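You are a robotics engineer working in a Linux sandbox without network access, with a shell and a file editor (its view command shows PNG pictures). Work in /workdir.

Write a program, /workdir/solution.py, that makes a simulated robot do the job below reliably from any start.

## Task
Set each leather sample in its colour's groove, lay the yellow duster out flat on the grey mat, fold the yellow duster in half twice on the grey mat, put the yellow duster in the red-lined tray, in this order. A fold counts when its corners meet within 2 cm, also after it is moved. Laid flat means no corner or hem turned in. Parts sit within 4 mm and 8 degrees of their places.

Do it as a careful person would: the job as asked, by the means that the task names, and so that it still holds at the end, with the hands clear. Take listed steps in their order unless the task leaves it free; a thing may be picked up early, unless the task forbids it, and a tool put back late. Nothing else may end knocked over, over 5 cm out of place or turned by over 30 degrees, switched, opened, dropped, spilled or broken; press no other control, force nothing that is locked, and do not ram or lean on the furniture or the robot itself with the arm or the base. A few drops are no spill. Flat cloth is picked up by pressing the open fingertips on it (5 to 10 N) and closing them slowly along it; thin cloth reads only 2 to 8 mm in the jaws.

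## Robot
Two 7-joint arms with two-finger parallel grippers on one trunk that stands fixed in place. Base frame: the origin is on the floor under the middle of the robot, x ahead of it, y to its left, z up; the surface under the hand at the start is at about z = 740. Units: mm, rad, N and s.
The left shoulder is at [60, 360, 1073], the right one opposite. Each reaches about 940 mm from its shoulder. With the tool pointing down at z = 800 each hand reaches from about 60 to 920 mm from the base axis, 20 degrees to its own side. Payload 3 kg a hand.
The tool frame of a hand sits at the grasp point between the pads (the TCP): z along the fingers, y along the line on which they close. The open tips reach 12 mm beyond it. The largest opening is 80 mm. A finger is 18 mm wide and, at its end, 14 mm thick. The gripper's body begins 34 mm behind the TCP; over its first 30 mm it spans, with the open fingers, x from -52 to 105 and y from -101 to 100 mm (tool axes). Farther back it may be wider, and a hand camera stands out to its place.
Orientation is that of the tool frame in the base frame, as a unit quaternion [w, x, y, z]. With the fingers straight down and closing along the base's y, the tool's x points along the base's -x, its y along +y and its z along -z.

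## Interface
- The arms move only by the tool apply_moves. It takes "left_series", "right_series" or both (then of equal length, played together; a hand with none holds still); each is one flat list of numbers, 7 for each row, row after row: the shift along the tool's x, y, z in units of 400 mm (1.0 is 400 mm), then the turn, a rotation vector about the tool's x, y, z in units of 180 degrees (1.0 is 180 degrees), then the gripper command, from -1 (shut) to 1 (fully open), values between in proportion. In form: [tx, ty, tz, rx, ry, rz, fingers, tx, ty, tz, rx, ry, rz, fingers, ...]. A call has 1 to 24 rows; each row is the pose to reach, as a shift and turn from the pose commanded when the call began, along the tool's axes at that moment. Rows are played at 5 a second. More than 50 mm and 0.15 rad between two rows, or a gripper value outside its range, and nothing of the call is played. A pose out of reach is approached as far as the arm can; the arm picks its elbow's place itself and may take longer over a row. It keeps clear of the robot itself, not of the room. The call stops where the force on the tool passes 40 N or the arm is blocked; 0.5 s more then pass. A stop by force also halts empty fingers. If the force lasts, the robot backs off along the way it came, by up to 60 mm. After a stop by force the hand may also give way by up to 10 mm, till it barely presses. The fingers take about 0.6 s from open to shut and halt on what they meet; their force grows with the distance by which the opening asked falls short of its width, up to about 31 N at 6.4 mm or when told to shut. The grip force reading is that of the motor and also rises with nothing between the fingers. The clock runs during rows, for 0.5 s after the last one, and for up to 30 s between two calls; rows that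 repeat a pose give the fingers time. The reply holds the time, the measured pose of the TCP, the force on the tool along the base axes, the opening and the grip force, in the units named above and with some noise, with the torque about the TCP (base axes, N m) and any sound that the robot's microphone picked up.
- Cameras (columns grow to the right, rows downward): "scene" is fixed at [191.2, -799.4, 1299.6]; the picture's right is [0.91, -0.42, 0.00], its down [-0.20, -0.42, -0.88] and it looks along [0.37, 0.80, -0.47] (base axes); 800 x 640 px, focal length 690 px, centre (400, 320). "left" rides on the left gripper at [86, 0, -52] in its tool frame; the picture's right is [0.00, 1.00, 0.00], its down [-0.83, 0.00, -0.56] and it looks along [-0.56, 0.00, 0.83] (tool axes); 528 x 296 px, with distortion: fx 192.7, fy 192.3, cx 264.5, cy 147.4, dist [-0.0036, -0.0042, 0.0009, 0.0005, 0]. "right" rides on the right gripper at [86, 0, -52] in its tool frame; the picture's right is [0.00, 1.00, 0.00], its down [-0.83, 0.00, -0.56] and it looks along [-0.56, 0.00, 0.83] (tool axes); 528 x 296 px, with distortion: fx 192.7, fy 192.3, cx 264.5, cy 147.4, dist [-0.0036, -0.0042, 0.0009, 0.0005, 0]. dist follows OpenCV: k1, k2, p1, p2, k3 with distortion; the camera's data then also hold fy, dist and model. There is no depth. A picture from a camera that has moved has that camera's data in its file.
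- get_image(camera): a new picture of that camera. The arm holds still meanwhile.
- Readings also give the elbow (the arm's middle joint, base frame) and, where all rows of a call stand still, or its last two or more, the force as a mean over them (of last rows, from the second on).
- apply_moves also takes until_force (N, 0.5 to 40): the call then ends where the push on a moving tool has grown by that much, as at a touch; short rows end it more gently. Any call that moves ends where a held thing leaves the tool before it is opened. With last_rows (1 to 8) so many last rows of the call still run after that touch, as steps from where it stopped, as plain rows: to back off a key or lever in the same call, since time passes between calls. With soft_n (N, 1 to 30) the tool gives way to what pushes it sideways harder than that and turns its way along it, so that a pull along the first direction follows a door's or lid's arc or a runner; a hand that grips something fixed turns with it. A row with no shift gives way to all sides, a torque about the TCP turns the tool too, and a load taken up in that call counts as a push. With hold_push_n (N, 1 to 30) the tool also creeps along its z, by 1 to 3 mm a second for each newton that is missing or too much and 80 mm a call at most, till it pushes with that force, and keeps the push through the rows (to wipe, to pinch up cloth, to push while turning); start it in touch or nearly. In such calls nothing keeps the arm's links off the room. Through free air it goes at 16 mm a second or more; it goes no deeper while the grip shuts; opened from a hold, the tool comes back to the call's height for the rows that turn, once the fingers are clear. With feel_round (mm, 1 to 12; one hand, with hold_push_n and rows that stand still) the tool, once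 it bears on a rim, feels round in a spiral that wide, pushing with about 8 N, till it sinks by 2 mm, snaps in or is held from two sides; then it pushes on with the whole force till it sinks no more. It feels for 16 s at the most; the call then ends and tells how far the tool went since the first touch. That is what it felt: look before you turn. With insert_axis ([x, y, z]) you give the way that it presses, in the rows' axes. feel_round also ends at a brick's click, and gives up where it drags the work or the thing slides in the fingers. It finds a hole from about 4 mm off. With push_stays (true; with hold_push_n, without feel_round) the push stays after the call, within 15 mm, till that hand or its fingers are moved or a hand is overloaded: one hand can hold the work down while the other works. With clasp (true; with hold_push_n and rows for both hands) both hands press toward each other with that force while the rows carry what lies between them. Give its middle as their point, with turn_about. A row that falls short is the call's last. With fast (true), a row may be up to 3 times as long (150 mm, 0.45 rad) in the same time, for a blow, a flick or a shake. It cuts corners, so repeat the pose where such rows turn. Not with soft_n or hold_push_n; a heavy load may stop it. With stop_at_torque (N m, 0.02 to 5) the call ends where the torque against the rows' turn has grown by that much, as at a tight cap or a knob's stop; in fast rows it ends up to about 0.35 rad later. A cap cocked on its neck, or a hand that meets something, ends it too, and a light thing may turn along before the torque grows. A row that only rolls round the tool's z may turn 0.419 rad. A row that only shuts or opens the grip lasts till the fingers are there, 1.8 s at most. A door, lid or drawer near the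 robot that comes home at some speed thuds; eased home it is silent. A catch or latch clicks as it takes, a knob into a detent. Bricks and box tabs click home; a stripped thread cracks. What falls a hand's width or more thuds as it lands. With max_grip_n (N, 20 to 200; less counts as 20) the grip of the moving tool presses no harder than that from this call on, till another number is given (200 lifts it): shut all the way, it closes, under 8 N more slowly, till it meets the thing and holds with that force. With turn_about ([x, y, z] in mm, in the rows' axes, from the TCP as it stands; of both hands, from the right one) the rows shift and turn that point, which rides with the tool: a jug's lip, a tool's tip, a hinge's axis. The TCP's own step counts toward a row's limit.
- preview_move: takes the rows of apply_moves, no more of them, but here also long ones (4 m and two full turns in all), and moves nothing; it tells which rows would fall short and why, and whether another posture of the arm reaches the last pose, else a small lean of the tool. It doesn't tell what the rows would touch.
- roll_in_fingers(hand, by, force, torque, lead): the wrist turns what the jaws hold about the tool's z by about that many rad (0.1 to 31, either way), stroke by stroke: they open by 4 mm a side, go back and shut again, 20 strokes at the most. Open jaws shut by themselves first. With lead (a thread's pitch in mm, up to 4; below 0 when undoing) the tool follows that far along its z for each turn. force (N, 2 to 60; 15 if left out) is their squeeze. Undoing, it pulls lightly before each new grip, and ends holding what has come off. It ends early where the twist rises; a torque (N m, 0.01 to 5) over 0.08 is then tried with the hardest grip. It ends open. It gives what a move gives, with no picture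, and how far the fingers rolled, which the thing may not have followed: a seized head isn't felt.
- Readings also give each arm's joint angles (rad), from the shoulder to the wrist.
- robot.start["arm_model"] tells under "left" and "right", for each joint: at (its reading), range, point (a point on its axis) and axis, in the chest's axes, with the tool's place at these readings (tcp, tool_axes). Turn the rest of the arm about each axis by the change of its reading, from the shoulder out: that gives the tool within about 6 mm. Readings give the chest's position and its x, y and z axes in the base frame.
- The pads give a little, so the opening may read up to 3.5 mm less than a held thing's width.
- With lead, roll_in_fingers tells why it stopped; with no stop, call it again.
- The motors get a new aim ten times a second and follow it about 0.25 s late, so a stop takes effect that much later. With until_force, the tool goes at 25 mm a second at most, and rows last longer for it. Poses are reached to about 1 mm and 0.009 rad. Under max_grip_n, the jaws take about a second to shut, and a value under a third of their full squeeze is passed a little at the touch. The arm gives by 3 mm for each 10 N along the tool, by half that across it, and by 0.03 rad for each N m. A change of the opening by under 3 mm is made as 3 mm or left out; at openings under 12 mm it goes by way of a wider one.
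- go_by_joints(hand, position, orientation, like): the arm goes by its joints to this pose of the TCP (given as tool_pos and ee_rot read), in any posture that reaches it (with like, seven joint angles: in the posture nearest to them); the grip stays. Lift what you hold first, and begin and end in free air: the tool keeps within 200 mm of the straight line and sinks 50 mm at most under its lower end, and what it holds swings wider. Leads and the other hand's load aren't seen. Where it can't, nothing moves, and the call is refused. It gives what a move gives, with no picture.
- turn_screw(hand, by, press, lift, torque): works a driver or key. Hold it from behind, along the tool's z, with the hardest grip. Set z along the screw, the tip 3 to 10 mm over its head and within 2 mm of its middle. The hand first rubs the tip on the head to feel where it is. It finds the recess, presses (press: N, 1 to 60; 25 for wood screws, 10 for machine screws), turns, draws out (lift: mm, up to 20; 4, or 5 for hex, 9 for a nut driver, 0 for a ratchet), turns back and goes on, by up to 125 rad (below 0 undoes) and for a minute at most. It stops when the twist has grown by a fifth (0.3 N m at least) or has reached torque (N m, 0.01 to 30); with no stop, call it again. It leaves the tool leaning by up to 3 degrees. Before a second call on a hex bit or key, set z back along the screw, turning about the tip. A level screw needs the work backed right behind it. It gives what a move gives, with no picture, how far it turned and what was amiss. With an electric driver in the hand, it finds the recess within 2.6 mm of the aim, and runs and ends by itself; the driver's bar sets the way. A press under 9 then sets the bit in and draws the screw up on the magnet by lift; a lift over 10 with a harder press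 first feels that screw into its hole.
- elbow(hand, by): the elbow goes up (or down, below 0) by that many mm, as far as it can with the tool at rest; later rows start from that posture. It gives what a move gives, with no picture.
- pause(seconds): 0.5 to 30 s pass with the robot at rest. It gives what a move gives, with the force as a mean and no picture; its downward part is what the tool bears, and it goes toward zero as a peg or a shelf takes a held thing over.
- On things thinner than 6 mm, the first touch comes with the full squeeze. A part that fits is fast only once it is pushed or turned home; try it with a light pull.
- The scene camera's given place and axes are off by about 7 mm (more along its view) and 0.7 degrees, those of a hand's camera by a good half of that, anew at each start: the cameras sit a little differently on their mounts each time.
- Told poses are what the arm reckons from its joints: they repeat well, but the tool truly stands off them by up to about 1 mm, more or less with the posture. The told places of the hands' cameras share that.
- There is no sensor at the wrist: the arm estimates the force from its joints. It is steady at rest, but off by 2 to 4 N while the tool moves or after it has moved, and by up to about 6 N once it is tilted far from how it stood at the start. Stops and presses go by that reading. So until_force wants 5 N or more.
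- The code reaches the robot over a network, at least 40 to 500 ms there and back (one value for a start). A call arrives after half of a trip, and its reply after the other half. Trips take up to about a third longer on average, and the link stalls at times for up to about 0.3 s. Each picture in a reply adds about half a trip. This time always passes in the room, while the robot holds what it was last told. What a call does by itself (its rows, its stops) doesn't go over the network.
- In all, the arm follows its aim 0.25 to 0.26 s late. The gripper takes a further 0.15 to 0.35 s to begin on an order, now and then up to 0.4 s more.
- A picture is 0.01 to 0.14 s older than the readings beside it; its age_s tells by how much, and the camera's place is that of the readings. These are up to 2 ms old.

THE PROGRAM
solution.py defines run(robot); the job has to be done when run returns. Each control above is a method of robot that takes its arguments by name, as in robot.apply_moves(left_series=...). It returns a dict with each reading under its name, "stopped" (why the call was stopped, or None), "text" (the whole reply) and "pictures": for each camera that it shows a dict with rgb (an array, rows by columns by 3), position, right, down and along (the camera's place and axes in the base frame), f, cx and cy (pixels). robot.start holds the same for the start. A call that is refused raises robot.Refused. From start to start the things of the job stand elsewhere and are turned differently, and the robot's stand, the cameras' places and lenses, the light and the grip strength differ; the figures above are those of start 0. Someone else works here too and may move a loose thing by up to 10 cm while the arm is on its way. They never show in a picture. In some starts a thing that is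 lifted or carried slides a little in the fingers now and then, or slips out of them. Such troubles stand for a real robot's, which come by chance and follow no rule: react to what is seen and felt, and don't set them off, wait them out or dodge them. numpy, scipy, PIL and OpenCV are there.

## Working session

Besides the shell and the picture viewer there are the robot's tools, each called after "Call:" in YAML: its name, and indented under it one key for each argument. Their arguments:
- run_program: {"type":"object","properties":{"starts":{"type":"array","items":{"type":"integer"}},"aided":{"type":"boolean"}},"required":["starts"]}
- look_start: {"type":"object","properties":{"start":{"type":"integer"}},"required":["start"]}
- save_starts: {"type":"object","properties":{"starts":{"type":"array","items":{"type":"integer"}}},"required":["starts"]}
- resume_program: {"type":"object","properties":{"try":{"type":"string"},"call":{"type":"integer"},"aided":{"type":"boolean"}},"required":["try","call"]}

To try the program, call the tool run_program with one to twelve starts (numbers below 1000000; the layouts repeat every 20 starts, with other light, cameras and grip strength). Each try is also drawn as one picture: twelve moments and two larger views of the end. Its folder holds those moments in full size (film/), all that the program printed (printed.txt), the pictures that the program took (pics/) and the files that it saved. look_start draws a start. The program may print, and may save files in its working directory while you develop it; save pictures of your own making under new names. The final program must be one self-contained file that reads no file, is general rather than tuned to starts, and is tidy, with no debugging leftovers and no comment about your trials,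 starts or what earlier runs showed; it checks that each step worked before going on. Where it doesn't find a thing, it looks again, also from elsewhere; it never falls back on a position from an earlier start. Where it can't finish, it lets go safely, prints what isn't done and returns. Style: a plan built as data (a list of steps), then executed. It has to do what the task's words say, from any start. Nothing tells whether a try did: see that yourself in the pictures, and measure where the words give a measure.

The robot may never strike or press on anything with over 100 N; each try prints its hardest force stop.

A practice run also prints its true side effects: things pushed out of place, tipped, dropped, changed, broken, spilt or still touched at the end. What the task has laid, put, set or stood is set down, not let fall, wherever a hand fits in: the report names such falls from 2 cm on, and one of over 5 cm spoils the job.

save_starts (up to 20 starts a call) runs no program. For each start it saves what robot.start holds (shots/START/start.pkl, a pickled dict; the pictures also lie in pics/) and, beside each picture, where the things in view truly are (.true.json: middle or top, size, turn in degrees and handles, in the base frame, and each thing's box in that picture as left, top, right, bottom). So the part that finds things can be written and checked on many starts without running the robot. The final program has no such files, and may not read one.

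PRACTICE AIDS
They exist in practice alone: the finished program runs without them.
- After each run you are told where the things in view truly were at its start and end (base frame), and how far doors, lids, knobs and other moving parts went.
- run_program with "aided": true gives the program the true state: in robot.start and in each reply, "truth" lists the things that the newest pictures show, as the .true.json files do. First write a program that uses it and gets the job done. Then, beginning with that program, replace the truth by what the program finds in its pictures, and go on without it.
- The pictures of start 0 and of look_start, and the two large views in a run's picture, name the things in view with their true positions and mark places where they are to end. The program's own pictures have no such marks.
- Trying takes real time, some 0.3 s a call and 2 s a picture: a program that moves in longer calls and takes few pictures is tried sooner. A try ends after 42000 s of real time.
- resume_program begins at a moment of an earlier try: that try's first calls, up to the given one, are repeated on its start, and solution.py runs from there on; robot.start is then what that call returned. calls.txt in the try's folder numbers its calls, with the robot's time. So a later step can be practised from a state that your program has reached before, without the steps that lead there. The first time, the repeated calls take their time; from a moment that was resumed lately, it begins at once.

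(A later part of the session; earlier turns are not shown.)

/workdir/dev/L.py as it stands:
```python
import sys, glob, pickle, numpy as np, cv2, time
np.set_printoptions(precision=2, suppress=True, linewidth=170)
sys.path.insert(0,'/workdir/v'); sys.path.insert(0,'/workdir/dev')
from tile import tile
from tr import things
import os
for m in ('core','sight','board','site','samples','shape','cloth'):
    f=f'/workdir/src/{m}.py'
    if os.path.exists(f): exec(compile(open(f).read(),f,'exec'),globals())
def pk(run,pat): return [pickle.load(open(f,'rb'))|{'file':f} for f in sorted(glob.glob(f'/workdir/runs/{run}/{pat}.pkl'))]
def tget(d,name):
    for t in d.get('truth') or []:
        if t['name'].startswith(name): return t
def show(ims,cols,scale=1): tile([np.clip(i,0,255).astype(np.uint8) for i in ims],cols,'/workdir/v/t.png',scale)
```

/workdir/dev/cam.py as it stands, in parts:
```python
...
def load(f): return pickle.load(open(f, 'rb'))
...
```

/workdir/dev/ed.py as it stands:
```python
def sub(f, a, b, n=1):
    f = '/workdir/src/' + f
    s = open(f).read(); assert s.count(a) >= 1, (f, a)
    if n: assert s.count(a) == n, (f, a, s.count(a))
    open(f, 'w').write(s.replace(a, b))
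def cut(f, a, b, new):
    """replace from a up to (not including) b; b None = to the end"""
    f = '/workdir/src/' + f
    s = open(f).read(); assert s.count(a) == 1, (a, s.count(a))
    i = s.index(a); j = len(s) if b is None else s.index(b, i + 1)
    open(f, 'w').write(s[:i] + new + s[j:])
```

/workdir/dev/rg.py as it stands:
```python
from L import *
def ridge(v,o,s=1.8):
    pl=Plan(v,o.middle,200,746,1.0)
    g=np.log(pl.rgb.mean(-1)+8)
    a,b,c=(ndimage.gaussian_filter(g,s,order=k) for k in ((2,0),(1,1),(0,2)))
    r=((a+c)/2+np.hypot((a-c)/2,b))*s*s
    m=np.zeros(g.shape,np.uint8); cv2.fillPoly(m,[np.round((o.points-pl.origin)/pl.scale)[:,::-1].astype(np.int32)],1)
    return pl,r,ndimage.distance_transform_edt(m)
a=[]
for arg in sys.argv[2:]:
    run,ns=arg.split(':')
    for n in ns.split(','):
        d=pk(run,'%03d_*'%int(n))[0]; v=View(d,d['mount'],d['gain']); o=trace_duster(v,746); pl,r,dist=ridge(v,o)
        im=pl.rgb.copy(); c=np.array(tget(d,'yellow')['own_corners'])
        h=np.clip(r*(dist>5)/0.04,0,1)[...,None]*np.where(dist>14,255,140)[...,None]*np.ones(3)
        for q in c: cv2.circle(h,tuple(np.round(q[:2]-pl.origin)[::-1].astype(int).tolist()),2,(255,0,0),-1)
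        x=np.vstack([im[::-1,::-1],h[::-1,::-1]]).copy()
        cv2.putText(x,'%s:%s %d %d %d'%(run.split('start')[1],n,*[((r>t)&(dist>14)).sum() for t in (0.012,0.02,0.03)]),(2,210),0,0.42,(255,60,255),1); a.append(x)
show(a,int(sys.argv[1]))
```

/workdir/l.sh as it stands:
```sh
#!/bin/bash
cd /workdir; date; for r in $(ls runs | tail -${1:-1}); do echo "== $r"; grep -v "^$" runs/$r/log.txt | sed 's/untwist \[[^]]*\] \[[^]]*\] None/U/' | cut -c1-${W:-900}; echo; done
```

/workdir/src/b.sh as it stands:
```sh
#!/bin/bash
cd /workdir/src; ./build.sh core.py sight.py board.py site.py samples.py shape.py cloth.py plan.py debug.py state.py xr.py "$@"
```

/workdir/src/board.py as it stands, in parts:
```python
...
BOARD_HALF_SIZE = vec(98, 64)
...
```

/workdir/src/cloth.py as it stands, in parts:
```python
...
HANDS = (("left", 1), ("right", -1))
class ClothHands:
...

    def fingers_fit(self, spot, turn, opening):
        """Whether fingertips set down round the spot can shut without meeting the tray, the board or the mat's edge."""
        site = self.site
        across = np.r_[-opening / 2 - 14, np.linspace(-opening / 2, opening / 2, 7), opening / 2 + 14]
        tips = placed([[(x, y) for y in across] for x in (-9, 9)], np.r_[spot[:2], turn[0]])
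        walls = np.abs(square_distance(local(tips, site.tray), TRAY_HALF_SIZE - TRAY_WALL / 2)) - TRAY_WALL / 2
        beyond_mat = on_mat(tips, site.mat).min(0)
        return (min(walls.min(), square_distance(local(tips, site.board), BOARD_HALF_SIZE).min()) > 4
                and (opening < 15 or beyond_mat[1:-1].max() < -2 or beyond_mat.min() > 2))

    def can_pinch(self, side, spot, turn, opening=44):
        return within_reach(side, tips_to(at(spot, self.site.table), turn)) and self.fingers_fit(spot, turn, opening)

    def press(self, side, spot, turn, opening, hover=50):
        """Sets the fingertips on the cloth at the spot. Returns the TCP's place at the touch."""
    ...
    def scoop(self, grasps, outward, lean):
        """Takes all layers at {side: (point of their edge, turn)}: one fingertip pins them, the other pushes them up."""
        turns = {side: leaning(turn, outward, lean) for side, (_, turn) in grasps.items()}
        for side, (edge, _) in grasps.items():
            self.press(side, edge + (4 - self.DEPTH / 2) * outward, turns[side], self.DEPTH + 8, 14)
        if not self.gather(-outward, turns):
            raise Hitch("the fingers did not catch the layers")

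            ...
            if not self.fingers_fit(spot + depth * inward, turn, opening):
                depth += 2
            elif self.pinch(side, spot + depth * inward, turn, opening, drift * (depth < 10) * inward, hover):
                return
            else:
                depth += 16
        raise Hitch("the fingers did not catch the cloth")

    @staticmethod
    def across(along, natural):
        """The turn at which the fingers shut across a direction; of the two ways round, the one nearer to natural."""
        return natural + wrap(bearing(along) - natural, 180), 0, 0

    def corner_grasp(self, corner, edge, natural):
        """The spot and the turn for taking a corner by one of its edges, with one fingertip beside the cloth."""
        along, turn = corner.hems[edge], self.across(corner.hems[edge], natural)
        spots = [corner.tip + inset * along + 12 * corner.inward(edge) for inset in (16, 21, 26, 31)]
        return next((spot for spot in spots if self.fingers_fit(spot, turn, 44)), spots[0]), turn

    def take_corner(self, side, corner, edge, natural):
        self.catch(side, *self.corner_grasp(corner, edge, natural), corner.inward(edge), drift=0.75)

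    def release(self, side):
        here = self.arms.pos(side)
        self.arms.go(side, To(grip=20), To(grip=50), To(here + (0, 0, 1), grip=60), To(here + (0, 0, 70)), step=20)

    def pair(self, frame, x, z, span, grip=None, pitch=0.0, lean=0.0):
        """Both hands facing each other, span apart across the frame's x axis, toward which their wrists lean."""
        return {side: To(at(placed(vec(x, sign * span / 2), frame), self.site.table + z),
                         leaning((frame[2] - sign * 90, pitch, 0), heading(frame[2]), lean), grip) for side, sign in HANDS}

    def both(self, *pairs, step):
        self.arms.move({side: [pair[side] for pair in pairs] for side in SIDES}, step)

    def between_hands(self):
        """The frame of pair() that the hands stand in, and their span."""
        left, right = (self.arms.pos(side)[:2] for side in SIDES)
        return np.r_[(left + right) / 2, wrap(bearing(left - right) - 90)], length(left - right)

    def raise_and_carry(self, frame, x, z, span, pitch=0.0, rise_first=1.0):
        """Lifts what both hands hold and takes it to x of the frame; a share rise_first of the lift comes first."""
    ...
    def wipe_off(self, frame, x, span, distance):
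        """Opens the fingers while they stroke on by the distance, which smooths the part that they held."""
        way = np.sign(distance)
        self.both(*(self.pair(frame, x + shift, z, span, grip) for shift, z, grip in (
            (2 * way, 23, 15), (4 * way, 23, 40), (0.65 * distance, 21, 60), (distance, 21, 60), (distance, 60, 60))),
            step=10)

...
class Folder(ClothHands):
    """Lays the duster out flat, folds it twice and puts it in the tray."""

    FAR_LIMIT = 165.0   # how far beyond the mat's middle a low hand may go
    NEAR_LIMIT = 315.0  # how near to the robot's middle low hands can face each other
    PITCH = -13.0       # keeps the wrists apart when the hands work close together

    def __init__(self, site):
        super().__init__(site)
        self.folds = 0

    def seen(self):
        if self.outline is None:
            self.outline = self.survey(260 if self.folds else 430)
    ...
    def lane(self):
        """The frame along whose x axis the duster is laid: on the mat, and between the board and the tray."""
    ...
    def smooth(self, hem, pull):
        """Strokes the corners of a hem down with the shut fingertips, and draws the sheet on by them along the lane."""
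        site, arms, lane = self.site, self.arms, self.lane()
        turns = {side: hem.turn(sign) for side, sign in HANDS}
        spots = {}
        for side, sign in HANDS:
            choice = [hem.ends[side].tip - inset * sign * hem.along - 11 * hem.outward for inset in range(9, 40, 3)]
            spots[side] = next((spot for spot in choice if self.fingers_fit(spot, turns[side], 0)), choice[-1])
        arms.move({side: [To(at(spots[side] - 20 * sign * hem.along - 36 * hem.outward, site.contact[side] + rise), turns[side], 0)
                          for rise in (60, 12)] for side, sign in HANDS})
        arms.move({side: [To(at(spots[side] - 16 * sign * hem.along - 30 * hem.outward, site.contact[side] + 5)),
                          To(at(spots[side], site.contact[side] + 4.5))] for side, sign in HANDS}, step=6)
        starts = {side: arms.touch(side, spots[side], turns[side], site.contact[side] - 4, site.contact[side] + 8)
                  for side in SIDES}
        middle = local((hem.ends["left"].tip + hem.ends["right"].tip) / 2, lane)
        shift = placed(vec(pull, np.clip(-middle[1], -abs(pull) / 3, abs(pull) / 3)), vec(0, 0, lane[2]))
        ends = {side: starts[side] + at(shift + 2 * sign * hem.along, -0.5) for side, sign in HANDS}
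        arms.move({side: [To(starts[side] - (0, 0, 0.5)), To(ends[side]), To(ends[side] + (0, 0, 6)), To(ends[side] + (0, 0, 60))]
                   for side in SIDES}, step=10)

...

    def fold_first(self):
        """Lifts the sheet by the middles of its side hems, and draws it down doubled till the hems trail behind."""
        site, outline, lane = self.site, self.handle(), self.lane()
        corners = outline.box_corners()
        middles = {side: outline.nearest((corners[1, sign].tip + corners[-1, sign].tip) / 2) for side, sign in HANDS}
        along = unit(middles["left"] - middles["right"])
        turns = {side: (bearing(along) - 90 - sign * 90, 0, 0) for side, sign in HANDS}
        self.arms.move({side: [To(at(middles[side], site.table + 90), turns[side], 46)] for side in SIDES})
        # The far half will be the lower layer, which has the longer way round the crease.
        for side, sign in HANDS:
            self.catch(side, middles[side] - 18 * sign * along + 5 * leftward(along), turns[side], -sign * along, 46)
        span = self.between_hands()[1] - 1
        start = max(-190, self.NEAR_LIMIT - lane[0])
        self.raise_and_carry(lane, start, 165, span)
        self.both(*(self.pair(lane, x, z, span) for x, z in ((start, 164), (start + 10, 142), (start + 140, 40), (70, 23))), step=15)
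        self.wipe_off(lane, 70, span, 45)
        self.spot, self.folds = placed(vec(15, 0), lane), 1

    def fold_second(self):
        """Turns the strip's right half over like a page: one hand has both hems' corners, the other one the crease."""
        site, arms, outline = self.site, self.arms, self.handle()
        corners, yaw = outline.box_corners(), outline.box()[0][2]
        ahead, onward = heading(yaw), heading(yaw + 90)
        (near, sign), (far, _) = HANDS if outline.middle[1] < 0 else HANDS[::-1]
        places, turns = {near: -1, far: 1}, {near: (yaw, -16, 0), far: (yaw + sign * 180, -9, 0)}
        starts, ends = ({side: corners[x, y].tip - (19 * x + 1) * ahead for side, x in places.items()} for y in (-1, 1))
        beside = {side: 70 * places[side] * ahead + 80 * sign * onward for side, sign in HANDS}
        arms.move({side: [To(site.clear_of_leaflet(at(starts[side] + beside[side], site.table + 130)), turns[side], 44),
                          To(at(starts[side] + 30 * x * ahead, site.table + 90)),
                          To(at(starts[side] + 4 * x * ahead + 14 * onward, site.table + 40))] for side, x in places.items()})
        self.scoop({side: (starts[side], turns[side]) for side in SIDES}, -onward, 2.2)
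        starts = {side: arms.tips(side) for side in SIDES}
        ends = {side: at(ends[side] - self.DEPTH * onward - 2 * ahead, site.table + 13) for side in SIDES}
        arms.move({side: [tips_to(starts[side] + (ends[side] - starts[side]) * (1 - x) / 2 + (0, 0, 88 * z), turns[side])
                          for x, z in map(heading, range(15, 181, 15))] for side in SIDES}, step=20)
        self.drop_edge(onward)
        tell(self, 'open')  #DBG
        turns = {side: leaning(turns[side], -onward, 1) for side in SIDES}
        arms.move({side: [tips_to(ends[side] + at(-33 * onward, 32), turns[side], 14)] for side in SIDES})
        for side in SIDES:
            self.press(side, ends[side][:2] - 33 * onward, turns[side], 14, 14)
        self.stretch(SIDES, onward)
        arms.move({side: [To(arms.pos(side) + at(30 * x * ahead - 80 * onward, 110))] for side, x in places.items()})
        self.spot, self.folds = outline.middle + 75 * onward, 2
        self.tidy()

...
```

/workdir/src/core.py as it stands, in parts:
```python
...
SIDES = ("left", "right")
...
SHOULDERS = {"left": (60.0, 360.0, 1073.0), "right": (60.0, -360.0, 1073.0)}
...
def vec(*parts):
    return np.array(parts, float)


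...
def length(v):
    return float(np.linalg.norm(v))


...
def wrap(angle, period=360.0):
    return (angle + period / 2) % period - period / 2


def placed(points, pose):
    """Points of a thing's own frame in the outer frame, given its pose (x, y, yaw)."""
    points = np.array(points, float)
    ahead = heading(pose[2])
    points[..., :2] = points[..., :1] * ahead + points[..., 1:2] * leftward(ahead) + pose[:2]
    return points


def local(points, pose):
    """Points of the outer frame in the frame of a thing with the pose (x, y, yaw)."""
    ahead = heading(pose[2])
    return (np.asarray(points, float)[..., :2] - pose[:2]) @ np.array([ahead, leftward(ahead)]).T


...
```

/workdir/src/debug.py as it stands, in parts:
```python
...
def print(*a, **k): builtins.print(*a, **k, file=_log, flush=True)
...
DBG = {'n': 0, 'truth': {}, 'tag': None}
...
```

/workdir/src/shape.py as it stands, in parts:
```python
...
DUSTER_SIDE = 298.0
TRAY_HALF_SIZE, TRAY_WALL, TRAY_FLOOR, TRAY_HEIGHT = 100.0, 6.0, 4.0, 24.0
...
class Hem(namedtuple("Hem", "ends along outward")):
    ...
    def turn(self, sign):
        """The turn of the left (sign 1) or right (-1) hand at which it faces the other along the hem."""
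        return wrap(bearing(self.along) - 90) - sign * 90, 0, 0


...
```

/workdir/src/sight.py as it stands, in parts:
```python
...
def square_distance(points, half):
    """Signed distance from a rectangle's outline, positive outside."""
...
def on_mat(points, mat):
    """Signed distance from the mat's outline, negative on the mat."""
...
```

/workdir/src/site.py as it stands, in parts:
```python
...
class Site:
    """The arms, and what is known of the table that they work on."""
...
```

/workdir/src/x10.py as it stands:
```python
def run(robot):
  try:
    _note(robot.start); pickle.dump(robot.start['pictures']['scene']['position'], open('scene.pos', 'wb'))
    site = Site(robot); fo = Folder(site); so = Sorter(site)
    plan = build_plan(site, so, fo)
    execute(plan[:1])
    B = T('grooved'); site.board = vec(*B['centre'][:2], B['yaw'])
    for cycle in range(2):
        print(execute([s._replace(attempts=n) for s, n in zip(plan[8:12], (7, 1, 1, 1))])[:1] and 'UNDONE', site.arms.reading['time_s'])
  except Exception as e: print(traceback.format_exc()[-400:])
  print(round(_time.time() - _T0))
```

```bash
cd /workdir/src && PYTHONPATH=../dev python3 - <<'EOF'
from ed import *
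cut('cloth.py', '    def fingers_fit(', '    def can_pinch(', '''    @staticmethod
    def footprint(spot, turn, opening):
        """Two rows of points along the way that the fingertips sweep, from the back of one to the back of the other."""
        across = np.r_[-opening / 2 - 14, np.linspace(-opening / 2, opening / 2, 7), opening / 2 + 14]
        return placed([[(x, y) for y in across] for x in (-9, 9)], np.r_[spot[:2], turn[0]])

    def room(self, points):
        """How far the points stay from the tray's walls and the board."""
        site = self.site
        walls = np.abs(square_distance(local(points, site.tray), TRAY_HALF_SIZE - TRAY_WALL / 2)) - TRAY_WALL / 2
        return min(walls.min(), square_distance(local(points, site.board), BOARD_HALF_SIZE).min())

    def fingers_fit(self, spot, turn, opening):
        """Whether fingertips set down round the spot can shut without meeting the tray, the board or the mat's edge."""
        tips = self.footprint(spot, turn, opening)
        beyond_mat = on_mat(tips, self.site.mat).min(0)
        return self.room(tips) > 4 and (opening < 15 or beyond_mat[1:-1].max() < -2 or beyond_mat.min() > 2)

''')
sub('cloth.py', '''            self.press(side, edge + (4 - self.DEPTH / 2) * outward, turns[side], self.DEPTH + 8, 14)
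''', '''            spots = [edge + (shift - self.DEPTH / 2) * outward for shift in (4, 2, 0, -2)]
            self.press(side, self.first_fit(spots, turns[side], self.DEPTH + 8), turns[side], self.DEPTH + 8, 14)
''')
sub('cloth.py', '''    def can_pinch(''', '''    def first_fit(self, spots, turn, opening):
        return next((spot for spot in spots if self.fingers_fit(spot, turn, opening)), spots[0])

    def can_pinch(''')
sub('cloth.py', '''next((spot for spot in spots if self.fingers_fit(spot, turn, 44)), spots[0]), turn''', '''self.first_fit(spots, turn, 44), turn''')
sub('cloth.py', '''        spots = {}
        for side, sign in HANDS:
            choice = [hem.ends[side].tip - inset * sign * hem.along - 11 * hem.outward for inset in range(9, 40, 3)]
            spots[side] = next((spot for spot in choice if self.fingers_fit(spot, turns[side], 0)), choice[-1])
''', '''        spots = {side: self.first_fit([hem.ends[side].tip - inset * sign * hem.along - 11 * hem.outward
                                       for inset in range(9, 40, 3)], turns[side], 0) for side, sign in HANDS}
        if not all(self.can_pinch(side, spots[side], turns[side], 0) for side in SIDES):
            return
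''')
sub('cloth.py', '''    def fold_first(self):''', '''    def crease_place(self, lane):
        """Where along the lane the first fold is set down, so that the hands have reach and room for the second one."""
        def drawback(x):
            spots = placed([(x - back, self.DEPTH / 2 - 4 - DUSTER_SIDE / 2) for back in (0, 111)], lane)
            room = min(self.room(self.footprint(spot, (lane[2], 0, 0), self.DEPTH + 8)) for spot in spots)
            return abs(lane[0] + x - self.EASY_REACH) + 12 * max(12 - room, 0)

        return min(range(-60, 76, 5), key=drawback)

    def fold_first(self):''')
sub('cloth.py', '''    PITCH = -13.0 ''', '''    EASY_REACH = 580.0  # how far from the robot's middle one hand works best behind the other
    PITCH = -13.0 ''')
cut('cloth.py', '''        span = self.between_hands()[1] - 1
        start = max(-190''', '    def fold_second(', '''        span, end = self.between_hands()[1] - 1, self.crease_place(lane)
        start = max(end - 260, self.NEAR_LIMIT - lane[0])
        print('end', end, end=' ')  #DBG
        self.raise_and_carry(lane, start, 165, span)
        self.both(*(self.pair(lane, x, z, span) for x, z in ((start, 164), (start + 10, 142), (start + 140, 40), (end, 23))),
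                  step=15)
        self.wipe_off(lane, end, span, 45)
        self.spot, self.folds = placed(vec(end - 55, 0), lane), 1

''')
sub('cloth.py', '(yaw + sign * 180, -9, 0)', '(yaw + sign * 180, -16, 0)')
EOF
cd ../dev; cat > t33.py <<'EOF'
from L import *
import json
class S: pass
for s in range(20):
    th={t['name']:t for t in json.load(open(f'/workdir/shots/{s}/pics/000_scene.true.json'))['things']}
    site=Site.__new__(Site); site.arms=None; site.table=740
    m=th['grey mat']; site.mat=vec(*m['top'][:2],wrap(m['yaw'],90)); B=th['grooved sample board']; site.board=vec(*B['centre'][:2],B['yaw']); t=th['red-lined tray']; site.tray=vec(*t['centre'][:2],wrap(t['yaw'],90))
    f=Folder(site); l=f.lane(); e=f.crease_place(l)
    far='right' if l[1]<0 else 'left'; y=l[1]+113 if l[1]<0 else l[1]-143
    print(s,site.mat,l[1],e,l[0]+e,far,round(math.hypot(length(vec(l[0]+e+58,y)-SHOULDERS[far][:2])-88,110)))
EOF
python3 t33.py; cd ../src; sed -i 's/for cycle in range(2)/for cycle in range(1)/' x10.py; ./b.sh x10.py
```

```text
0 [517.  60.   0.] 48.0 65 582.0 left 658
1 [567.  60.   0.] 48.0 15 582.0 left 658
2 [517.  10.   0.] 32.80526314089826 65 582.0 left 668
3 [567.  10.   0.] 8.0 15 582.0 left 683
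4 [ 517. -140.    0.] -112.0 65 582.0 right 605
5 [567.  10.   0.] 49.688115384369304 75 642.0 left 705
6 [467. -90.   0.] -52.55268349674377 75 542.0 right 606
7 [467.  10.   0.] 8.0 75 542.0 left 654
8 [617.  10.   0.] 65.0 -50 567.0 left 636
9 [467.  10.   0.] 8.0 75 542.0 left 654
10 [467.  10.   0.] 8.0 75 542.0 left 654
11 [517. -40.   0.] -32.0 65 582.0 right 650
12 [467.  60.   0.] 115.0 75 542.0 left 587
13 [467. -40.   0.] -1.2534512687524568 75 542.0 right 639
14 [567. -90.   0.] -72.0 15 582.0 right 627
15 [567. -90.   0.] -72.0 15 582.0 right 627
16 [567. -40.   0.] -32.0 15 582.0 right 650
17 [567.  10.   0.] 62.58106910502535 55 622.0 left 681
18 [567. -40.   0.] -32.0 15 582.0 right 650
19 [517.  60.   0.] 48.0 65 582.0 left 658
built
```

```bash
cd /workdir/src && sed -i 's/range(-60, 76, 5)/range(-60, 71, 5)/' cloth.py && ./b.sh x10.py
```

```text
built
```

Call:
run_program:
  starts: [8,3,17,1,13,16]
  aided: true

```text
start 8: the program ran to its end; ended at 719 s after 325 calls; force stops 0; side effects: none; picture: runs/099_start8/film.png
truly, at the start (base frame, mm): grooved sample board middle [512.0, -200.0, 748.0], turned 109.0 degrees; tan leather sample middle [776.0, -293.0, 745.0], turned -94.0 degrees; black leather sample middle [656.0, -348.0, 745.0], turned -92.0 degrees; red leather sample middle [795.0, -345.0, 745.0], turned -91.0 degrees; teal leather sample middle [474.0, -371.0, 745.0], turned -101.0 degrees; brown studded leather sample middle [714.0, -391.0, 745.0], turned 93.0 degrees; silver glitter leather sample middle [668.0, -302.0, 745.0], turned -100.0 degrees; pink glitter leather sample middle [775.0, -244.0, 745.0], turned 105.0 degrees; yellow duster middle [827.0, 297.0, 759.0], its own corners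 [[906.0, 349.0, 741.0], [915.0, 251.0, 748.0], [754.0, 309.0, 743.0], [841.0, 380.0, 741.0]], 26% lying open; grey mat top [617.0, 10.0, 742.0], turned 90.0 degrees; cloth tray top [532.0, 339.0, 744.0], turned -91.0 degrees; pink tin middle [557.0, -755.0, 755.0], turned -90.0 degrees; red-lined tray middle [532.0, 339.0, 752.0], turned -91.0 degrees; folded teal t-shirt middle [573.0, -552.0, 771.0], turned -89.0 degrees; folded teal t-shirt middle [576.0, -548.0, 750.0], turned -91.0 degrees
truly, at the end (base frame, mm): grooved sample board middle [512.0, -200.0, 748.0], turned 109.0 degrees; tan leather sample middle [776.0, -293.0, 745.0], turned -94.0 degrees; black leather sample middle [656.0, -348.0, 745.0], turned -92.0 degrees; red leather sample middle [795.0, -345.0, 745.0], turned -91.0 degrees; teal leather sample middle [474.0, -371.0, 745.0], turned -101.0 degrees; brown studded leather sample middle [714.0, -391.0, 745.0], turned 93.0 degrees; silver glitter leather sample middle [668.0, -302.0, 745.0], turned -100.0 degrees; pink glitter leather sample middle [775.0, -244.0, 745.0], turned 105.0 degrees; yellow duster middle [515.0, 151.0, 747.0], its own corners [[437.0, 218.0, 743.0], [574.0, 88.0, 747.0], [441.0, 238.0, 750.0], [436.0, 203.0, 746.0]], 26% lying open; grey mat top [617.0, 10.0, 742.0], turned 90.0 degrees; cloth tray top [532.0, 340.0, 744.0], turned -92.0 degrees; red-lined tray middle [532.0, 340.0, 752.0], turned -92.0 degrees; folded teal t-shirt middle [573.0, -552.0, 771.0], turned -89.0 degrees; folded teal t-shirt middle [576.0, -548.0, 750.0], turned -91.0 degrees; pink tin middle [557.0, -755.0, 755.0], turned -90.0 degrees

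start 3: the program ran to its end; ended at 567 s after 256 calls; force stops 0; side effects: none; picture: runs/099_start3/film.png
truly, at the start (base frame, mm): grooved sample board middle [460.0, -303.0, 746.0], turned -86.0 degrees; tan leather sample middle [723.0, -274.0, 745.0], turned -87.0 degrees; black leather sample middle [593.0, -318.0, 745.0], turned -86.0 degrees; red leather sample middle [697.0, -321.0, 745.0], turned -96.0 degrees; teal leather sample middle [639.0, -208.0, 745.0], turned -81.0 degrees; brown studded leather sample middle [707.0, -381.0, 745.0], turned -104.0 degrees; silver glitter leather sample middle [589.0, -264.0, 745.0], turned -105.0 degrees; pink glitter leather sample middle [748.0, -233.0, 745.0], turned -88.0 degrees; yellow duster middle [758.0, 339.0, 756.0], its own corners [[829.0, 402.0, 741.0], [861.0, 340.0, 748.0], [675.0, 329.0, 741.0], [761.0, 431.0, 741.0]], 25% lying open; grey mat top [567.0, 10.0, 742.0], turned 90.0 degrees; cloth tray top [484.0, 319.0, 744.0], turned -88.0 degrees; red-lined tray middle [484.0, 319.0, 752.0], turned -88.0 degrees; sample leaflet middle [920.0, -207.0, 873.0], turned -91.0 degrees; folded teal t-shirt middle [522.0, -552.0, 771.0], turned -89.0 degrees; folded teal t-shirt middle [525.0, -548.0, 750.0], turned -91.0 degrees; blue-lined tray middle [732.0, -555.0, 750.0], turned -90.0 degrees
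truly, at the end (base frame, mm): grooved sample board middle [460.0, -303.0, 746.0], turned -86.0 degrees; tan leather sample middle [723.0, -274.0, 745.0], turned -87.0 degrees; black leather sample middle [593.0, -318.0, 745.0], turned -86.0 degrees; red leather sample middle [697.0, -321.0, 745.0], turned -96.0 degrees; teal leather sample middle [639.0, -208.0, 745.0], turned -81.0 degrees; brown studded leather sample middle [707.0, -381.0, 745.0], turned -104.0 degrees; silver glitter leather sample middle [589.0, -264.0, 745.0], turned -105.0 degrees; pink glitter leather sample middle [748.0, -233.0, 745.0], turned -88.0 degrees; yellow duster middle [482.0, 321.0, 747.0], its own corners [[415.0, 398.0, 750.0], [413.0, 392.0, 750.0], [410.0, 386.0, 745.0], [425.0, 359.0, 750.0]], 26% lying open; grey mat top [567.0, 10.0, 742.0], turned 90.0 degrees; cloth tray top [484.0, 319.0, 744.0], turned -88.0 degrees; red-lined tray middle [484.0, 319.0, 752.0], turned -88.0 degrees; folded teal t-shirt middle [522.0, -552.0, 771.0], turned -89.0 degrees; folded teal t-shirt middle [525.0, -548.0, 750.0], turned -91.0 degrees; pink tin middle [507.0, -755.0, 755.0], turned -90.0 degrees; blue-lined tray middle [732.0, -555.0, 750.0], turned -90.0 degrees

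start 17: the program ran to its end; ended at 460 s after 197 calls; force stops 1, the hardest at 71 N; side effects: none; picture: runs/099_start17/film.png
truly, at the start (base frame, mm): grooved sample board middle [455.0, -207.0, 748.0], turned 109.0 degrees; tan leather sample middle [721.0, -305.0, 745.0], turned -86.0 degrees; black leather sample middle [648.0, -363.0, 745.0], turned 3.0 degrees; red leather sample middle [727.0, -351.0, 745.0], turned -96.0 degrees; teal leather sample middle [716.0, -422.0, 745.0], turned -35.0 degrees; brown studded leather sample middle [557.0, -373.0, 745.0], turned -47.0 degrees; silver glitter leather sample middle [623.0, -258.0, 745.0], turned -69.0 degrees; pink glitter leather sample middle [785.0, -119.0, 745.0], turned 3.0 degrees; yellow duster middle [738.0, 325.0, 758.0], its own corners [[808.0, 362.0, 741.0], [824.0, 292.0, 745.0], [664.0, 362.0, 741.0], [753.0, 414.0, 741.0]], 22% lying open; grey mat top [567.0, 10.0, 742.0], turned 90.0 degrees; cloth tray top [481.0, 327.0, 744.0], turned -85.0 degrees; red-lined tray middle [481.0, 327.0, 752.0], turned -85.0 degrees; folded teal t-shirt middle [523.0, -552.0, 771.0], turned -89.0 degrees; folded teal t-shirt middle [526.0, -548.0, 750.0], turned -91.0 degrees
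truly, at the end (base frame, mm): grooved sample board middle [455.0, -207.0, 748.0], turned 109.0 degrees; tan leather sample middle [721.0, -305.0, 745.0], turned -86.0 degrees; black leather sample middle [648.0, -363.0, 745.0], turned 3.0 degrees; red leather sample middle [727.0, -351.0, 745.0], turned -96.0 degrees; teal leather sample middle [716.0, -422.0, 745.0], turned -35.0 degrees; brown studded leather sample middle [557.0, -373.0, 745.0], turned -47.0 degrees; silver glitter leather sample middle [623.0, -258.0, 745.0], turned -69.0 degrees; pink glitter leather sample middle [785.0, -119.0, 745.0], turned 3.0 degrees; yellow duster middle [470.0, 329.0, 748.0], its own corners [[399.0, 397.0, 759.0], [398.0, 394.0, 756.0], [393.0, 391.0, 745.0], [394.0, 378.0, 745.0]], 25% lying open; grey mat top [567.0, 10.0, 742.0], turned 90.0 degrees; cloth tray top [478.0, 337.0, 744.0], turned -86.0 degrees; red-lined tray middle [478.0, 337.0, 752.0], turned -86.0 degrees; folded teal t-shirt middle [523.0, -552.0, 771.0], turned -89.0 degrees; folded teal t-shirt middle [526.0, -548.0, 750.0], turned -91.0 degrees; pink tin middle [507.0, -755.0, 755.0], turned -90.0 degrees; blue-lined tray middle [732.0, -555.0, 750.0], turned -90.0 degrees

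start 1: the program ran to its end; ended at 231 s after 120 calls; force stops 0; side effects: duster is still touched; picture: runs/099_start1/film.png
truly, at the start (base frame, mm): grooved sample board middle [433.0, -259.0, 746.0], turned -90.0 degrees; tan leather sample middle [560.0, -304.0, 745.0], turned -87.0 degrees; black leather sample middle [591.0, -262.0, 745.0], turned -99.0 degrees; red leather sample middle [718.0, -211.0, 745.0], turned 113.0 degrees; teal leather sample middle [556.0, -182.0, 745.0], turned 87.0 degrees; brown studded leather sample middle [698.0, -369.0, 745.0], turned 178.0 degrees; silver glitter leather sample middle [576.0, -219.0, 745.0], turned -87.0 degrees; pink glitter leather sample middle [730.0, -284.0, 745.0], turned 75.0 degrees; yellow duster middle [765.0, 397.0, 757.0], its own corners [[869.0, 418.0, 741.0], [850.0, 343.0, 752.0], [676.0, 407.0, 741.0], [736.0, 491.0, 742.0]], 26% lying open; grey mat top [567.0, 60.0, 742.0], turned 90.0 degrees; cloth tray top [470.0, 390.0, 744.0], turned -90.0 degrees; sample leaflet middle [911.0, -151.0, 873.0], turned -91.0 degrees; red-lined tray middle [470.0, 390.0, 752.0], turned -90.0 degrees; blue-lined tray middle [732.0, -505.0, 750.0], turned -90.0 degrees; folded teal t-shirt middle [522.0, -502.0, 771.0], turned -89.0 degrees; folded teal t-shirt middle [525.0, -498.0, 750.0], turned -91.0 degrees
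truly, at the end (base frame, mm): grooved sample board middle [433.0, -259.0, 746.0], turned -90.0 degrees; tan leather sample middle [560.0, -304.0, 745.0], turned -87.0 degrees; black leather sample middle [591.0, -262.0, 745.0], turned -99.0 degrees; red leather sample middle [718.0, -211.0, 745.0], turned 113.0 degrees; teal leather sample middle [556.0, -182.0, 745.0], turned 87.0 degrees; brown studded leather sample middle [698.0, -369.0, 745.0], turned 178.0 degrees; silver glitter leather sample middle [576.0, -219.0, 745.0], turned -87.0 degrees; pink glitter leather sample middle [730.0, -284.0, 745.0], turned 75.0 degrees; yellow duster middle [669.0, 245.0, 751.0], its own corners [[612.0, 84.0, 743.0], [704.0, 131.0, 743.0], [689.0, 354.0, 742.0], [615.0, 249.0, 743.0]], 35% lying open; grey mat top [567.0, 60.0, 742.0], turned 90.0 degrees; cloth tray top [470.0, 390.0, 744.0], turned -90.0 degrees; red-lined tray middle [470.0, 390.0, 752.0], turned -90.0 degrees

start 13: the program ran to its end; ended at 554 s after 260 calls; force stops 0; side effects: none; picture: runs/099_start13/film.png
truly, at the start (base frame, mm): grooved sample board middle [350.0, -280.0, 748.0], turned 75.0 degrees; tan leather sample middle [614.0, -340.0, 745.0], turned -93.0 degrees; black leather sample middle [512.0, -381.0, 745.0], turned -87.0 degrees; red leather sample middle [638.0, -387.0, 745.0], turned -76.0 degrees; teal leather sample middle [519.0, -248.0, 747.0], turned 5.0 degrees; brown studded leather sample middle [637.0, -441.0, 745.0], turned -74.0 degrees; silver glitter leather sample middle [499.0, -322.0, 745.0], turned -89.0 degrees; pink glitter leather sample middle [606.0, -272.0, 745.0], turned 128.0 degrees; yellow duster middle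 [657.0, 306.0, 757.0], its own corners [[749.0, 354.0, 741.0], [752.0, 270.0, 741.0], [562.0, 304.0, 742.0], [643.0, 391.0, 741.0]], 26% lying open; grey mat top [467.0, -40.0, 742.0], turned 90.0 degrees; cloth tray top [369.0, 273.0, 744.0], turned -94.0 degrees; sample leaflet middle [813.0, -261.0, 873.0], turned -88.0 degrees; red-lined tray middle [369.0, 273.0, 752.0], turned -94.0 degrees; folded teal t-shirt middle [423.0, -602.0, 771.0], turned -89.0 degrees
truly, at the end (base frame, mm): grooved sample board middle [350.0, -280.0, 748.0], turned 75.0 degrees; tan leather sample middle [614.0, -340.0, 745.0], turned -93.0 degrees; black leather sample middle [512.0, -381.0, 745.0], turned -87.0 degrees; red leather sample middle [638.0, -387.0, 745.0], turned -76.0 degrees; teal leather sample middle [519.0, -248.0, 747.0], turned 5.0 degrees; brown studded leather sample middle [637.0, -441.0, 745.0], turned -74.0 degrees; silver glitter leather sample middle [499.0, -322.0, 745.0], turned -89.0 degrees; pink glitter leather sample middle [606.0, -272.0, 745.0], turned 128.0 degrees; yellow duster middle [465.0, 78.0, 746.0], its own corners [[405.0, 159.0, 750.0], [408.0, 163.0, 750.0], [393.0, 141.0, 743.0], [401.0, 139.0, 743.0]], 25% lying open; grey mat top [467.0, -40.0, 742.0], turned 90.0 degrees; cloth tray top [368.0, 277.0, 744.0], turned -93.0 degrees; folded teal t-shirt middle [423.0, -602.0, 771.0], turned -89.0 degrees; folded teal t-shirt middle [426.0, -598.0, 750.0], turned -91.0 degrees; red-lined tray middle [368.0, 277.0, 752.0], turned -93.0 degrees; blue-lined tray middle [632.0, -605.0, 750.0], turned -90.0 degrees; pink tin middle [407.0, -805.0, 755.0], turned -90.0 degrees

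start 16: the program ran to its end; ended at 504 s after 238 calls; force stops 0; side effects: none; picture: runs/099_start16/film.png
truly, at the start (base frame, mm): grooved sample board middle [436.0, -349.0, 746.0], turned -99.0 degrees; tan leather sample middle [782.0, -367.0, 745.0], turned -7.0 degrees; black leather sample middle [678.0, -360.0, 745.0], turned -97.0 degrees; red leather sample middle [718.0, -431.0, 745.0], turned -154.0 degrees; teal leather sample middle [615.0, -268.0, 745.0], turned 87.0 degrees; brown studded leather sample middle [595.0, -431.0, 745.0], turned -63.0 degrees; silver glitter leather sample middle [573.0, -329.0, 745.0], turned -112.0 degrees; pink glitter leather sample middle [768.0, -253.0, 745.0], turned -67.0 degrees; yellow duster middle [737.0, 269.0, 755.0], its own corners [[837.0, 312.0, 741.0], [833.0, 228.0, 741.0], [636.0, 282.0, 742.0], [750.0, 336.0, 748.0]], 26% lying open; grey mat top [567.0, -40.0, 742.0], turned 90.0 degrees; cloth tray top [476.0, 278.0, 744.0], turned -97.0 degrees; red-lined tray middle [476.0, 278.0, 752.0], turned -97.0 degrees
truly, at the end (base frame, mm): grooved sample board middle [436.0, -349.0, 746.0], turned -99.0 degrees; tan leather sample middle [782.0, -367.0, 745.0], turned -7.0 degrees; black leather sample middle [678.0, -360.0, 745.0], turned -97.0 degrees; red leather sample middle [718.0, -431.0, 745.0], turned -154.0 degrees; teal leather sample middle [615.0, -268.0, 745.0], turned 87.0 degrees; brown studded leather sample middle [595.0, -431.0, 745.0], turned -63.0 degrees; silver glitter leather sample middle [573.0, -329.0, 745.0], turned -112.0 degrees; pink glitter leather sample middle [768.0, -253.0, 745.0], turned -67.0 degrees; yellow duster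 middle [467.0, 242.0, 758.0], its own corners [[423.0, 360.0, 746.0], [419.0, 351.0, 750.0], [425.0, 155.0, 743.0], [423.0, 159.0, 741.0]], 31% lying open; grey mat top [567.0, -40.0, 742.0], turned 90.0 degrees; cloth tray top [476.0, 278.0, 744.0], turned -97.0 degrees; red-lined tray middle [476.0, 278.0, 752.0], turned -97.0 degrees; folded teal t-shirt middle [523.0, -602.0, 771.0], turned -89.0 degrees; folded teal t-shirt middle [526.0, -598.0, 750.0], turned -91.0 degrees; pink tin middle [507.0, -805.0, 755.0], turned -90.0 degrees; blue-lined tray middle [732.0, -605.0, 750.0], turned -90.0 degrees
```

```bash
cd /workdir && W=700 ./l.sh 6
```

```text
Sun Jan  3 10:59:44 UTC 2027
== 099_start1
>> get_bearings: left [] 754.8 SHORT [('right', array([ 568.,  119., 1000.,   90.,   23.,    0.,   44.]), array([ 600.,   62., 1081.]), [0.546, 1.011, 0.274, 0.443, -0.086, 2.079, 0.386])] right hand out of reach, approached as far as the arm can: row 3 (row 3: the arm is stretched; short by 5.0 mm and 0.07 rad) right joints allow a turn about the tool's z of: [1.745, -4.014]
STOP 42.6 ['go:291', 'get_bearings:785', 'execute:1901', 'run:2038'] an arm can't follow the way
Could not find the grey mat yet: an arm can't follow the way
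U 
>> get_bearings: U left [] 754.8 SHORT [('right', array([ 568.,  119., 1000.,   90.,   23.,    0.,   44.]), array([ 599.,   64., 1080.]), [0.513, 1.023, 0.426, 0.443, -0.213, 2.082, 0.377])] right hand out of reach, approached as far as the arm can: row 4 (row 4: the arm is stretched; short by 10.0 mm and 0.122 rad) right joints allow a turn about the tool's z of: [1.745, -4.014]
STOP 89.2 ['go:291', 'get_bearings:785', 'execute:1901', 'run:2038'] an arm can't follow the way
Could not find the grey mat yet: an arm can't follow the way
U 
>> get_bearings: U left [] 754.6 SHORT [('right', array([ 568.,  118., 1000.,   90.,   23.,    0.,   44.]), array([ 599.,   64., 1079.]), [0.517, 1.0, 0.38, 0.485, -0.176, 2.065, 0.37])] right hand out of reach, approached as far as the arm can: row 4 (row 4: the arm is stretched; short by 10.0 mm and 0.122 rad) right joints allow a turn about the tool's z of: [1.745, -4.014]
STOP 135.6 ['go:291', 'get_bearings:785', 'execute:1901', 'run:2038'] an arm can't follow the way
Could not find the grey mat yet: an arm can't follow the way
U 
>> get_bearings: U left [] 754.6 SHORT [('right', array([ 568.,  119., 1000.,   90.,   23.,    0.,   44.]), array([ 600.,   64., 1078.]), [0.51, 1.016, 0.421, 0.461, -0.211, 2.075, 0.379])] right hand out of reach, approached as far as the arm can: row 4 (row 4: the arm is stretched; short by 10.0 mm and 0.122 rad) right joints allow a turn about the tool's z of: [1.745, -4.014]
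STOP 182.5 ['go:291', 'get_bearings:785', 'execute:1901', 'run:2038'] an arm can't follow the way
Could not find the grey mat yet: an arm can't follow the way
U untwist [-1.272, -1.056, 1.059, 2.716, 0.908, 1.295, -0.89] [-0.265, -0.543, 0.094, 2.8, 0.063, 0.883, -0.225] None [25 0.23] 
>> spread: flaws {} tip #2:38 w1.8 [28 0.31] A 33 [79. 41.] 0 290 #0:2   ~~~~~~~~~~^^^^^^^^^^^^^^^^^^^^^^^^^^^^^^^^^^^^^^^^^^^^^^^^^^^^^^^^^^^^^^^^^^^^^^^^^^^^^^^^^^
  File "solution.py", line 1460, in pinch
    self.press(side, spot, turn, opening, hover)
    ~~~~~~~~~~^^^^^^^^^^^^^^^^^^^^^^^^^^^^^^^^^^
  File "solution.py", line 1437, in press
    level = site.contact[side] + 9 * math.sin(math.radians(abs(turn[1])))
            ~~~~~~~~~~~~^^^^^^
KeyError: 'right'
246

== 099_start13
>> get_bearings: left [] 754.2 right [] 754.4 [11 0.24] 
>> spread: flaws {} tip #2:43 w1.6 [14 0.36] A 91 [ 76. 132.] 2 311 #0:0 w2.3 span 280>359 [15 0.37] D 118 [178.  40.] 3 237 #1:21 w2.7 span 205>230 [17 0.36] 
>> spread: flaws {'far': 194, 'near': 41, 'right': 95} tip #2:15 w2.0 [18 0.33] A 91 [147.  57.] 0 375 #0:3 w1.6 span 344>384 [19 0.53] D 99 [266. 276.] 6 289 #3:9 w1.6 span 264>263 [20 0.77] 
>> spread: flaws {'far': 28, 'near': 21, 'right': 52} w2.3 w2.0 span 240>256 [21 0.93] [22 0.95] [23 0.96 296x299 r0 d5 f3,8,5,5] 
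>> spread: flaws {'far': 14, 'near': 14} w2.0 w2.0 span 268>262 [24 0.96 296x299 r0 d8 f9,3,5,3] U [25 0.95 302x295 r0 d9 f9,6,4,3] [26 0.96 304x296 r0 d5 f5,4,5,2] 
>> fold_first: w2.0 w2.3 end 70 [27 0.49 151x305 r0 d11 f1,4,3,1 T2 -1,8,0 T1 -1,9,1] 
>> fold_second: z3.0 z3.2 w2.0 w4.3 (open T2 -7,4,0 T1 14,-4,18 B1 1,-23,31 max 42) U [29 0.26 152x165 r0 d6 f1,10,5,2 T2 -8,3,0 T1 14,21,10 B1 0,8,8 max 30] (st T2 -8,3,0 T1 10,23,9 B1 -6,13,5 max 28) Could not fold the duster in half again yet: the tray or the board is in the fingers' way
[31 0.26 152x162 r0 d7 f1,12,5,1 T2 -8,3,0 T1 10,23,9 B1 -6,13,5 max 28] 
>> put_away: z3.9 z4.1 STOP 543.3 ['gather:1452', 'scoop:1469', 'put_away:1842', 'execute:1901'] stopped in row 9 (right hand): the held thing left the tool; the commanded pose is now the measured one
Could not put the duster in the red-lined tray yet: stopped in row 9 (right hand): the held thing left the tool; the commanded pose is now the measured one
[34 0.24 151x157 r8 d9 f2,6,5,3 T2 -8,2,0 T1 7,24,7 B1 4,20,7 max 28] UNDONE 553.7
1233

== 099_start16
>> get_bearings: left [] 754.5 right [] 754.6 [11 0.24] 
>> spread: flaws {} tip #2:6 w3.2 [14 0.23] A 47 [34. 57.] 14 295 #0:13 w1.4 span 264>375 [15 0.39] D 76 [23. 35.] 3 267 #1:11 w2.6 span 241>252 [17 0.34] 
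>> spread: flaws {'right': 166} tip #2:19 w2.2 [18 0.34] A 59 [171. 142.] 4 349 #0:9 w1.8 span 319>385 [19 0.44] D 90 [261. 223.] 4 264 #3:1 w0.0 w1.8 span 244>264 [20 0.76] 
>> spread: flaws {'far': 30, 'near': 13, 'right': 48} w2.2 w2.2 span 257>264 [21 0.94] [22 0.94] [23 0.95 297x299 r0 d6 f3,2,3,3] 
>> fold_first: w1.8 w2.2 end 15 [24 0.48 149x303 r0 d6 f2,4,4,1 T2 -1,-10,8 T1 2,-7,1] 
>> fold_second: z3.0 z3.2 w2.4 w3.2 (open T2 -5,-11,3 T1 -2,17,5 B1 -7,-1,7 max 28) [26 0.26 152x158 r0 d6 f3,7,2,2 T2 -5,-11,2 T1 -2,19,2 B1 -8,5,4 max 30] (st T2 -5,-11,2 T1 -2,20,0 B1 -11,10,4 max 31) [28 0.26 155x159 r0 d8 f4,11,2,2 T2 -5,-11,2 T1 -2,20,0 B1 -11,10,4 max 31] 
>> put_away: z3.6 z4.4 w2.4 w2.2 2.4 2.2 [34 0.30 149x229 r760 d22 f3,5,29,23 T2 -2,4,-2 T1 4,9,-4] UNDONE 503.5
1268

== 099_start17
>> get_bearings: left [] 754.1 right [] 753.8 [11 0.20] 
>> spread: flaws {} tip #2:78 w3.6 [14 0.28] A 90 [64. 63.] 2 234 #0:1 w2.3 span 203>313 [15 0.40] D 107 [ 34. 177.] 4 255 #3:1 w2.0 span 227>262 [16 0.86] 
>> spread: flaws {'far': 17, 'right': 11} w2.2 w2.3 span 257>264 [17 0.95] [18 0.95] [19 0.96 299x297 r0 d4 f4,3,3,5] 
>> fold_first: w2.0 w2.3 end 55 [20 0.49 151x302 r0 d10 f3,3,1,1 T2 -2,7,0 T1 0,10,3] 
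>> fold_second: z3.1 z3.3 w4.7 w2.9 (open T2 -1,6,1 T1 11,-3,18 B1 3,-1,24 max 24) U [22 0.25 155x153 r0 d3 f4,1,3,2 T2 -2,6,1 T1 4,9,12 B1 -3,7,13 max 16] (st T2 -2,6,1 T1 2,11,9 B1 -7,10,12 max 17) STOP 401.9 ['go:291', 'travel:836', 'press:1440', 'tidy:1830'] stopped in row 2 (left hand): the force on the tool passed its limit at 71 N (the readings are from after the 
Could not fold the duster in half again yet: stopped in row 2 (left hand): the force on the tool passed its limit at 71 N (the readings are from after the stop); the commanded pose is now the measured one
[24 0.26 155x152 r0 d6 f6,1,3,2 T2 -2,6,1 T1 2,11,9 B1 -7,10,12 max 17] 
>> put_away: U z2.8 z5.3 w3.1 w2.2 3.1 2.2 [30 0.25 153x157 r0 d4 f2,6,4,6 T2 -1,13,0 T1 4,16,11 B1 5,19,14 max 24] [] 459.4
997

== 099_start3
>> get_bearings: left [] 754.6 right [] 754.4 [11 0.22] 
>> spread: flaws {} tip #2:37 w2.7 [14 0.33] A 91 [110.  76.] 2 290 #0:1 w1.7 span 260>384 STOP 125.5 ['both:1522', 'hang_and_lay:1668', 'open_up:1644', 'spread:1735'] stopped in row 21 (left hand): the held thing left the tool; the commanded pose is now the measured one
Could not lay the duster out flat on the mat yet: stopped in row 21 (left hand): the held thing left the tool; the commanded pose is now the measured one
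[16 0.38] 
>> spread: flaws {'near': 111, 'left': 123} tip #0:57 w2.9 [17 0.25] A 151 [34. 35.] 0 257 #2:52 w3.4 span 225>STOP 188.1 ['hang_and_lay:1665', 'open_up:1644', 'spread:1735', 'execute:1901'] stopped in row 9 (left hand): the held thing left the tool; the commanded pose is now the measured one
Could not lay the duster out flat on the mat yet: stopped in row 9 (left hand): the held thing left the tool; the commanded pose is now the measured one
[19 0.16] 
>> spread: flaws {'far': 120, 'near': 110, 'left': 130, 'right': 182} tip #1:25 w2.3 [20 0.36] A 87 [189.  63.] 3 288 #3:2 w1.7 span 259>322 [21 0.52] D 89 [265. 152.] 5 274 #0:7 w2.3 span 260>264 [22 0.82] 
>> spread: flaws {'far': 37, 'near': 28, 'left': 61, 'right': 8} w2.3 w2.3 span 259>263 [23 0.92] U [24 0.95] [25 0.95 297x295 r15 d10 f5,3,2,5] 
>> fold_first: w2.5 w2.3 end 15 [26 0.48 151x298 r0 d7 f1,2,2,3 T2 3,-10,14 T1 1,-4,1] 
>> fold_second: z3.4 z3.5 w3.2 w1.7 (open T2 1,-6,4 T1 4,-5,8 B1 84,-111,12 max 140) U [28 0.25 152x149 r857 d2 f3,2,2,2 T2 2,-5,4 T1 3,0,5 B1 84,-101,12 max 132] (st T2 1,-5,4 T1 3,1,5 B1 10,-22,4 max 24) [30 0.24 150x149 r0 d2 f2,3,3,3 T2 1,-4,4 T1 3,1,5 B1 10,-23,4 max 25] 
>> put_away: z4.2 z4.9 w3.4 w4.2 3.4 2.1 [36 0.25 151x159 r34 d5 f2,3,8,6 T2 3,6,5 T1 5,12,5 B1 15,-27,5 max 40] [] 567.1
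1386

== 099_start8
>> get_bearings: left [] 754.3 SHORT [('right', array([ 617.,   70., 1000.,   90.,   23.,    0.,   44.]), array([ 636.,   10., 1074.]), [0.394, 1.031, 0.543, 0.466, -0.344, 2.086, 0.305])] right hand out of reach, approached as far as the arm can: row 4 (row 4: the arm is stretched; short by 10.0 mm and 0.122 rad) right joints allow a turn about the tool's z of: [1.92, -4.014]
STOP 38.6 ['go:291', 'get_bearings:785', 'execute:1901', 'run:2038'] an arm can't follow the way
Could not find the grey mat yet: an arm can't follow the way
U 
>> get_bearings: U left [] 754.2 right [] 755.0 [17 0.22] 
>> spread: flaws {} tip #2:44 w2.8 [20 0.28] A 85 [41. 29.] 4 280 #0:2 w0.0 w3.4 span 252>STOP 172.5 ['hang_and_lay:1665', 'open_up:1644', 'spread:1735', 'execute:1901'] stopped in row 7 (right hand): the held thing left the tool; the commanded pose is now the measured one
Could not lay the duster out flat on the mat yet: stopped in row 7 (right hand): the held thing left the tool; the commanded pose is now the measured one
[22 0.17] 
>> spread: flaws {'far': 102, 'near': 119, 'left': 242, 'right': 166} tip #0:3 w2.2 [23 0.30] A 80 [ 76. 146.] 5 292 #2:35 w2.8 span 274>STOP 239.7 ['hang_and_lay:1665', 'open_up:1644', 'spread:1735', 'execute:1901'] stopped in row 16 (right hand): the held thing left the tool; the commanded pose is now the measured one
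Could not lay the duster out flat on the mat yet: stopped in row 16 (right hand): the held thing left the tool; the commanded pose is now the measured one
[25 0.21] 
>> spread: flaws {'far': 128, 'near': 130, 'left': 113, 'right': 161} tip #3:20 w3.2 [26 0.40] A 91 [ 76. 182.] 3 304 #1:1 w2.0 span 274>343 [27 0.37] D 92 [160.  41.] 5 237 #2:5 w0.0 w2.4 span 207>242 [28 0.91] U [29 0.92] [30 0.93] 
>> spread: flaws {'far': 18, 'near': 20, 'right': 17} w2.4 w2.0 span 271>264 [31 0.94] [32 0.96 299x296 r0 d9 f4,11,3,8] [33 0.97 297x296 r0 d11 f3,9,2,7] 
>> spread: flaws {'far': 15, 'near': 17, 'right': 10} w2.2 w2.0 span 266>263 [34 0.95] [35 0.95 297x295 r0 d13 f2,5,3,8] [36 0.96 298x296 r0 d11 f5,5,3,6] 
>> fold_first: w2.0 w1.8 end -50 [37 0.49 152x305 r0 d8 f2,2,10,4 T2 2,-18,10 T1 15,-14,0] 
>> fold_second: z3.0 z1.7 w3.2 w2.2 (open T2 0,-16,2 T1 -115,88,5) U [39 0.25 151x157 r764 d14 f14,6,1,4 T2 -1,-15,3 T1 -126,147,4] (st T2 -1,-15,3 T1 -133,150,3) Could not fold the duster in half again yet: the tray or the board is in the fingers' way
[41 0.25 150x158 r624 d7 f8,2,3,4 T2 -1,-15,3 T1 -133,150,3] UNDONE 718.2
1546
```

```bash
cd /workdir/dev && python3 rg.py 7 099_start3:28,30,36 099_start13:29,34 099_start16:26,28 099_start17:22,24,30 099_start8:39,41
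```

```text
(no output)
```

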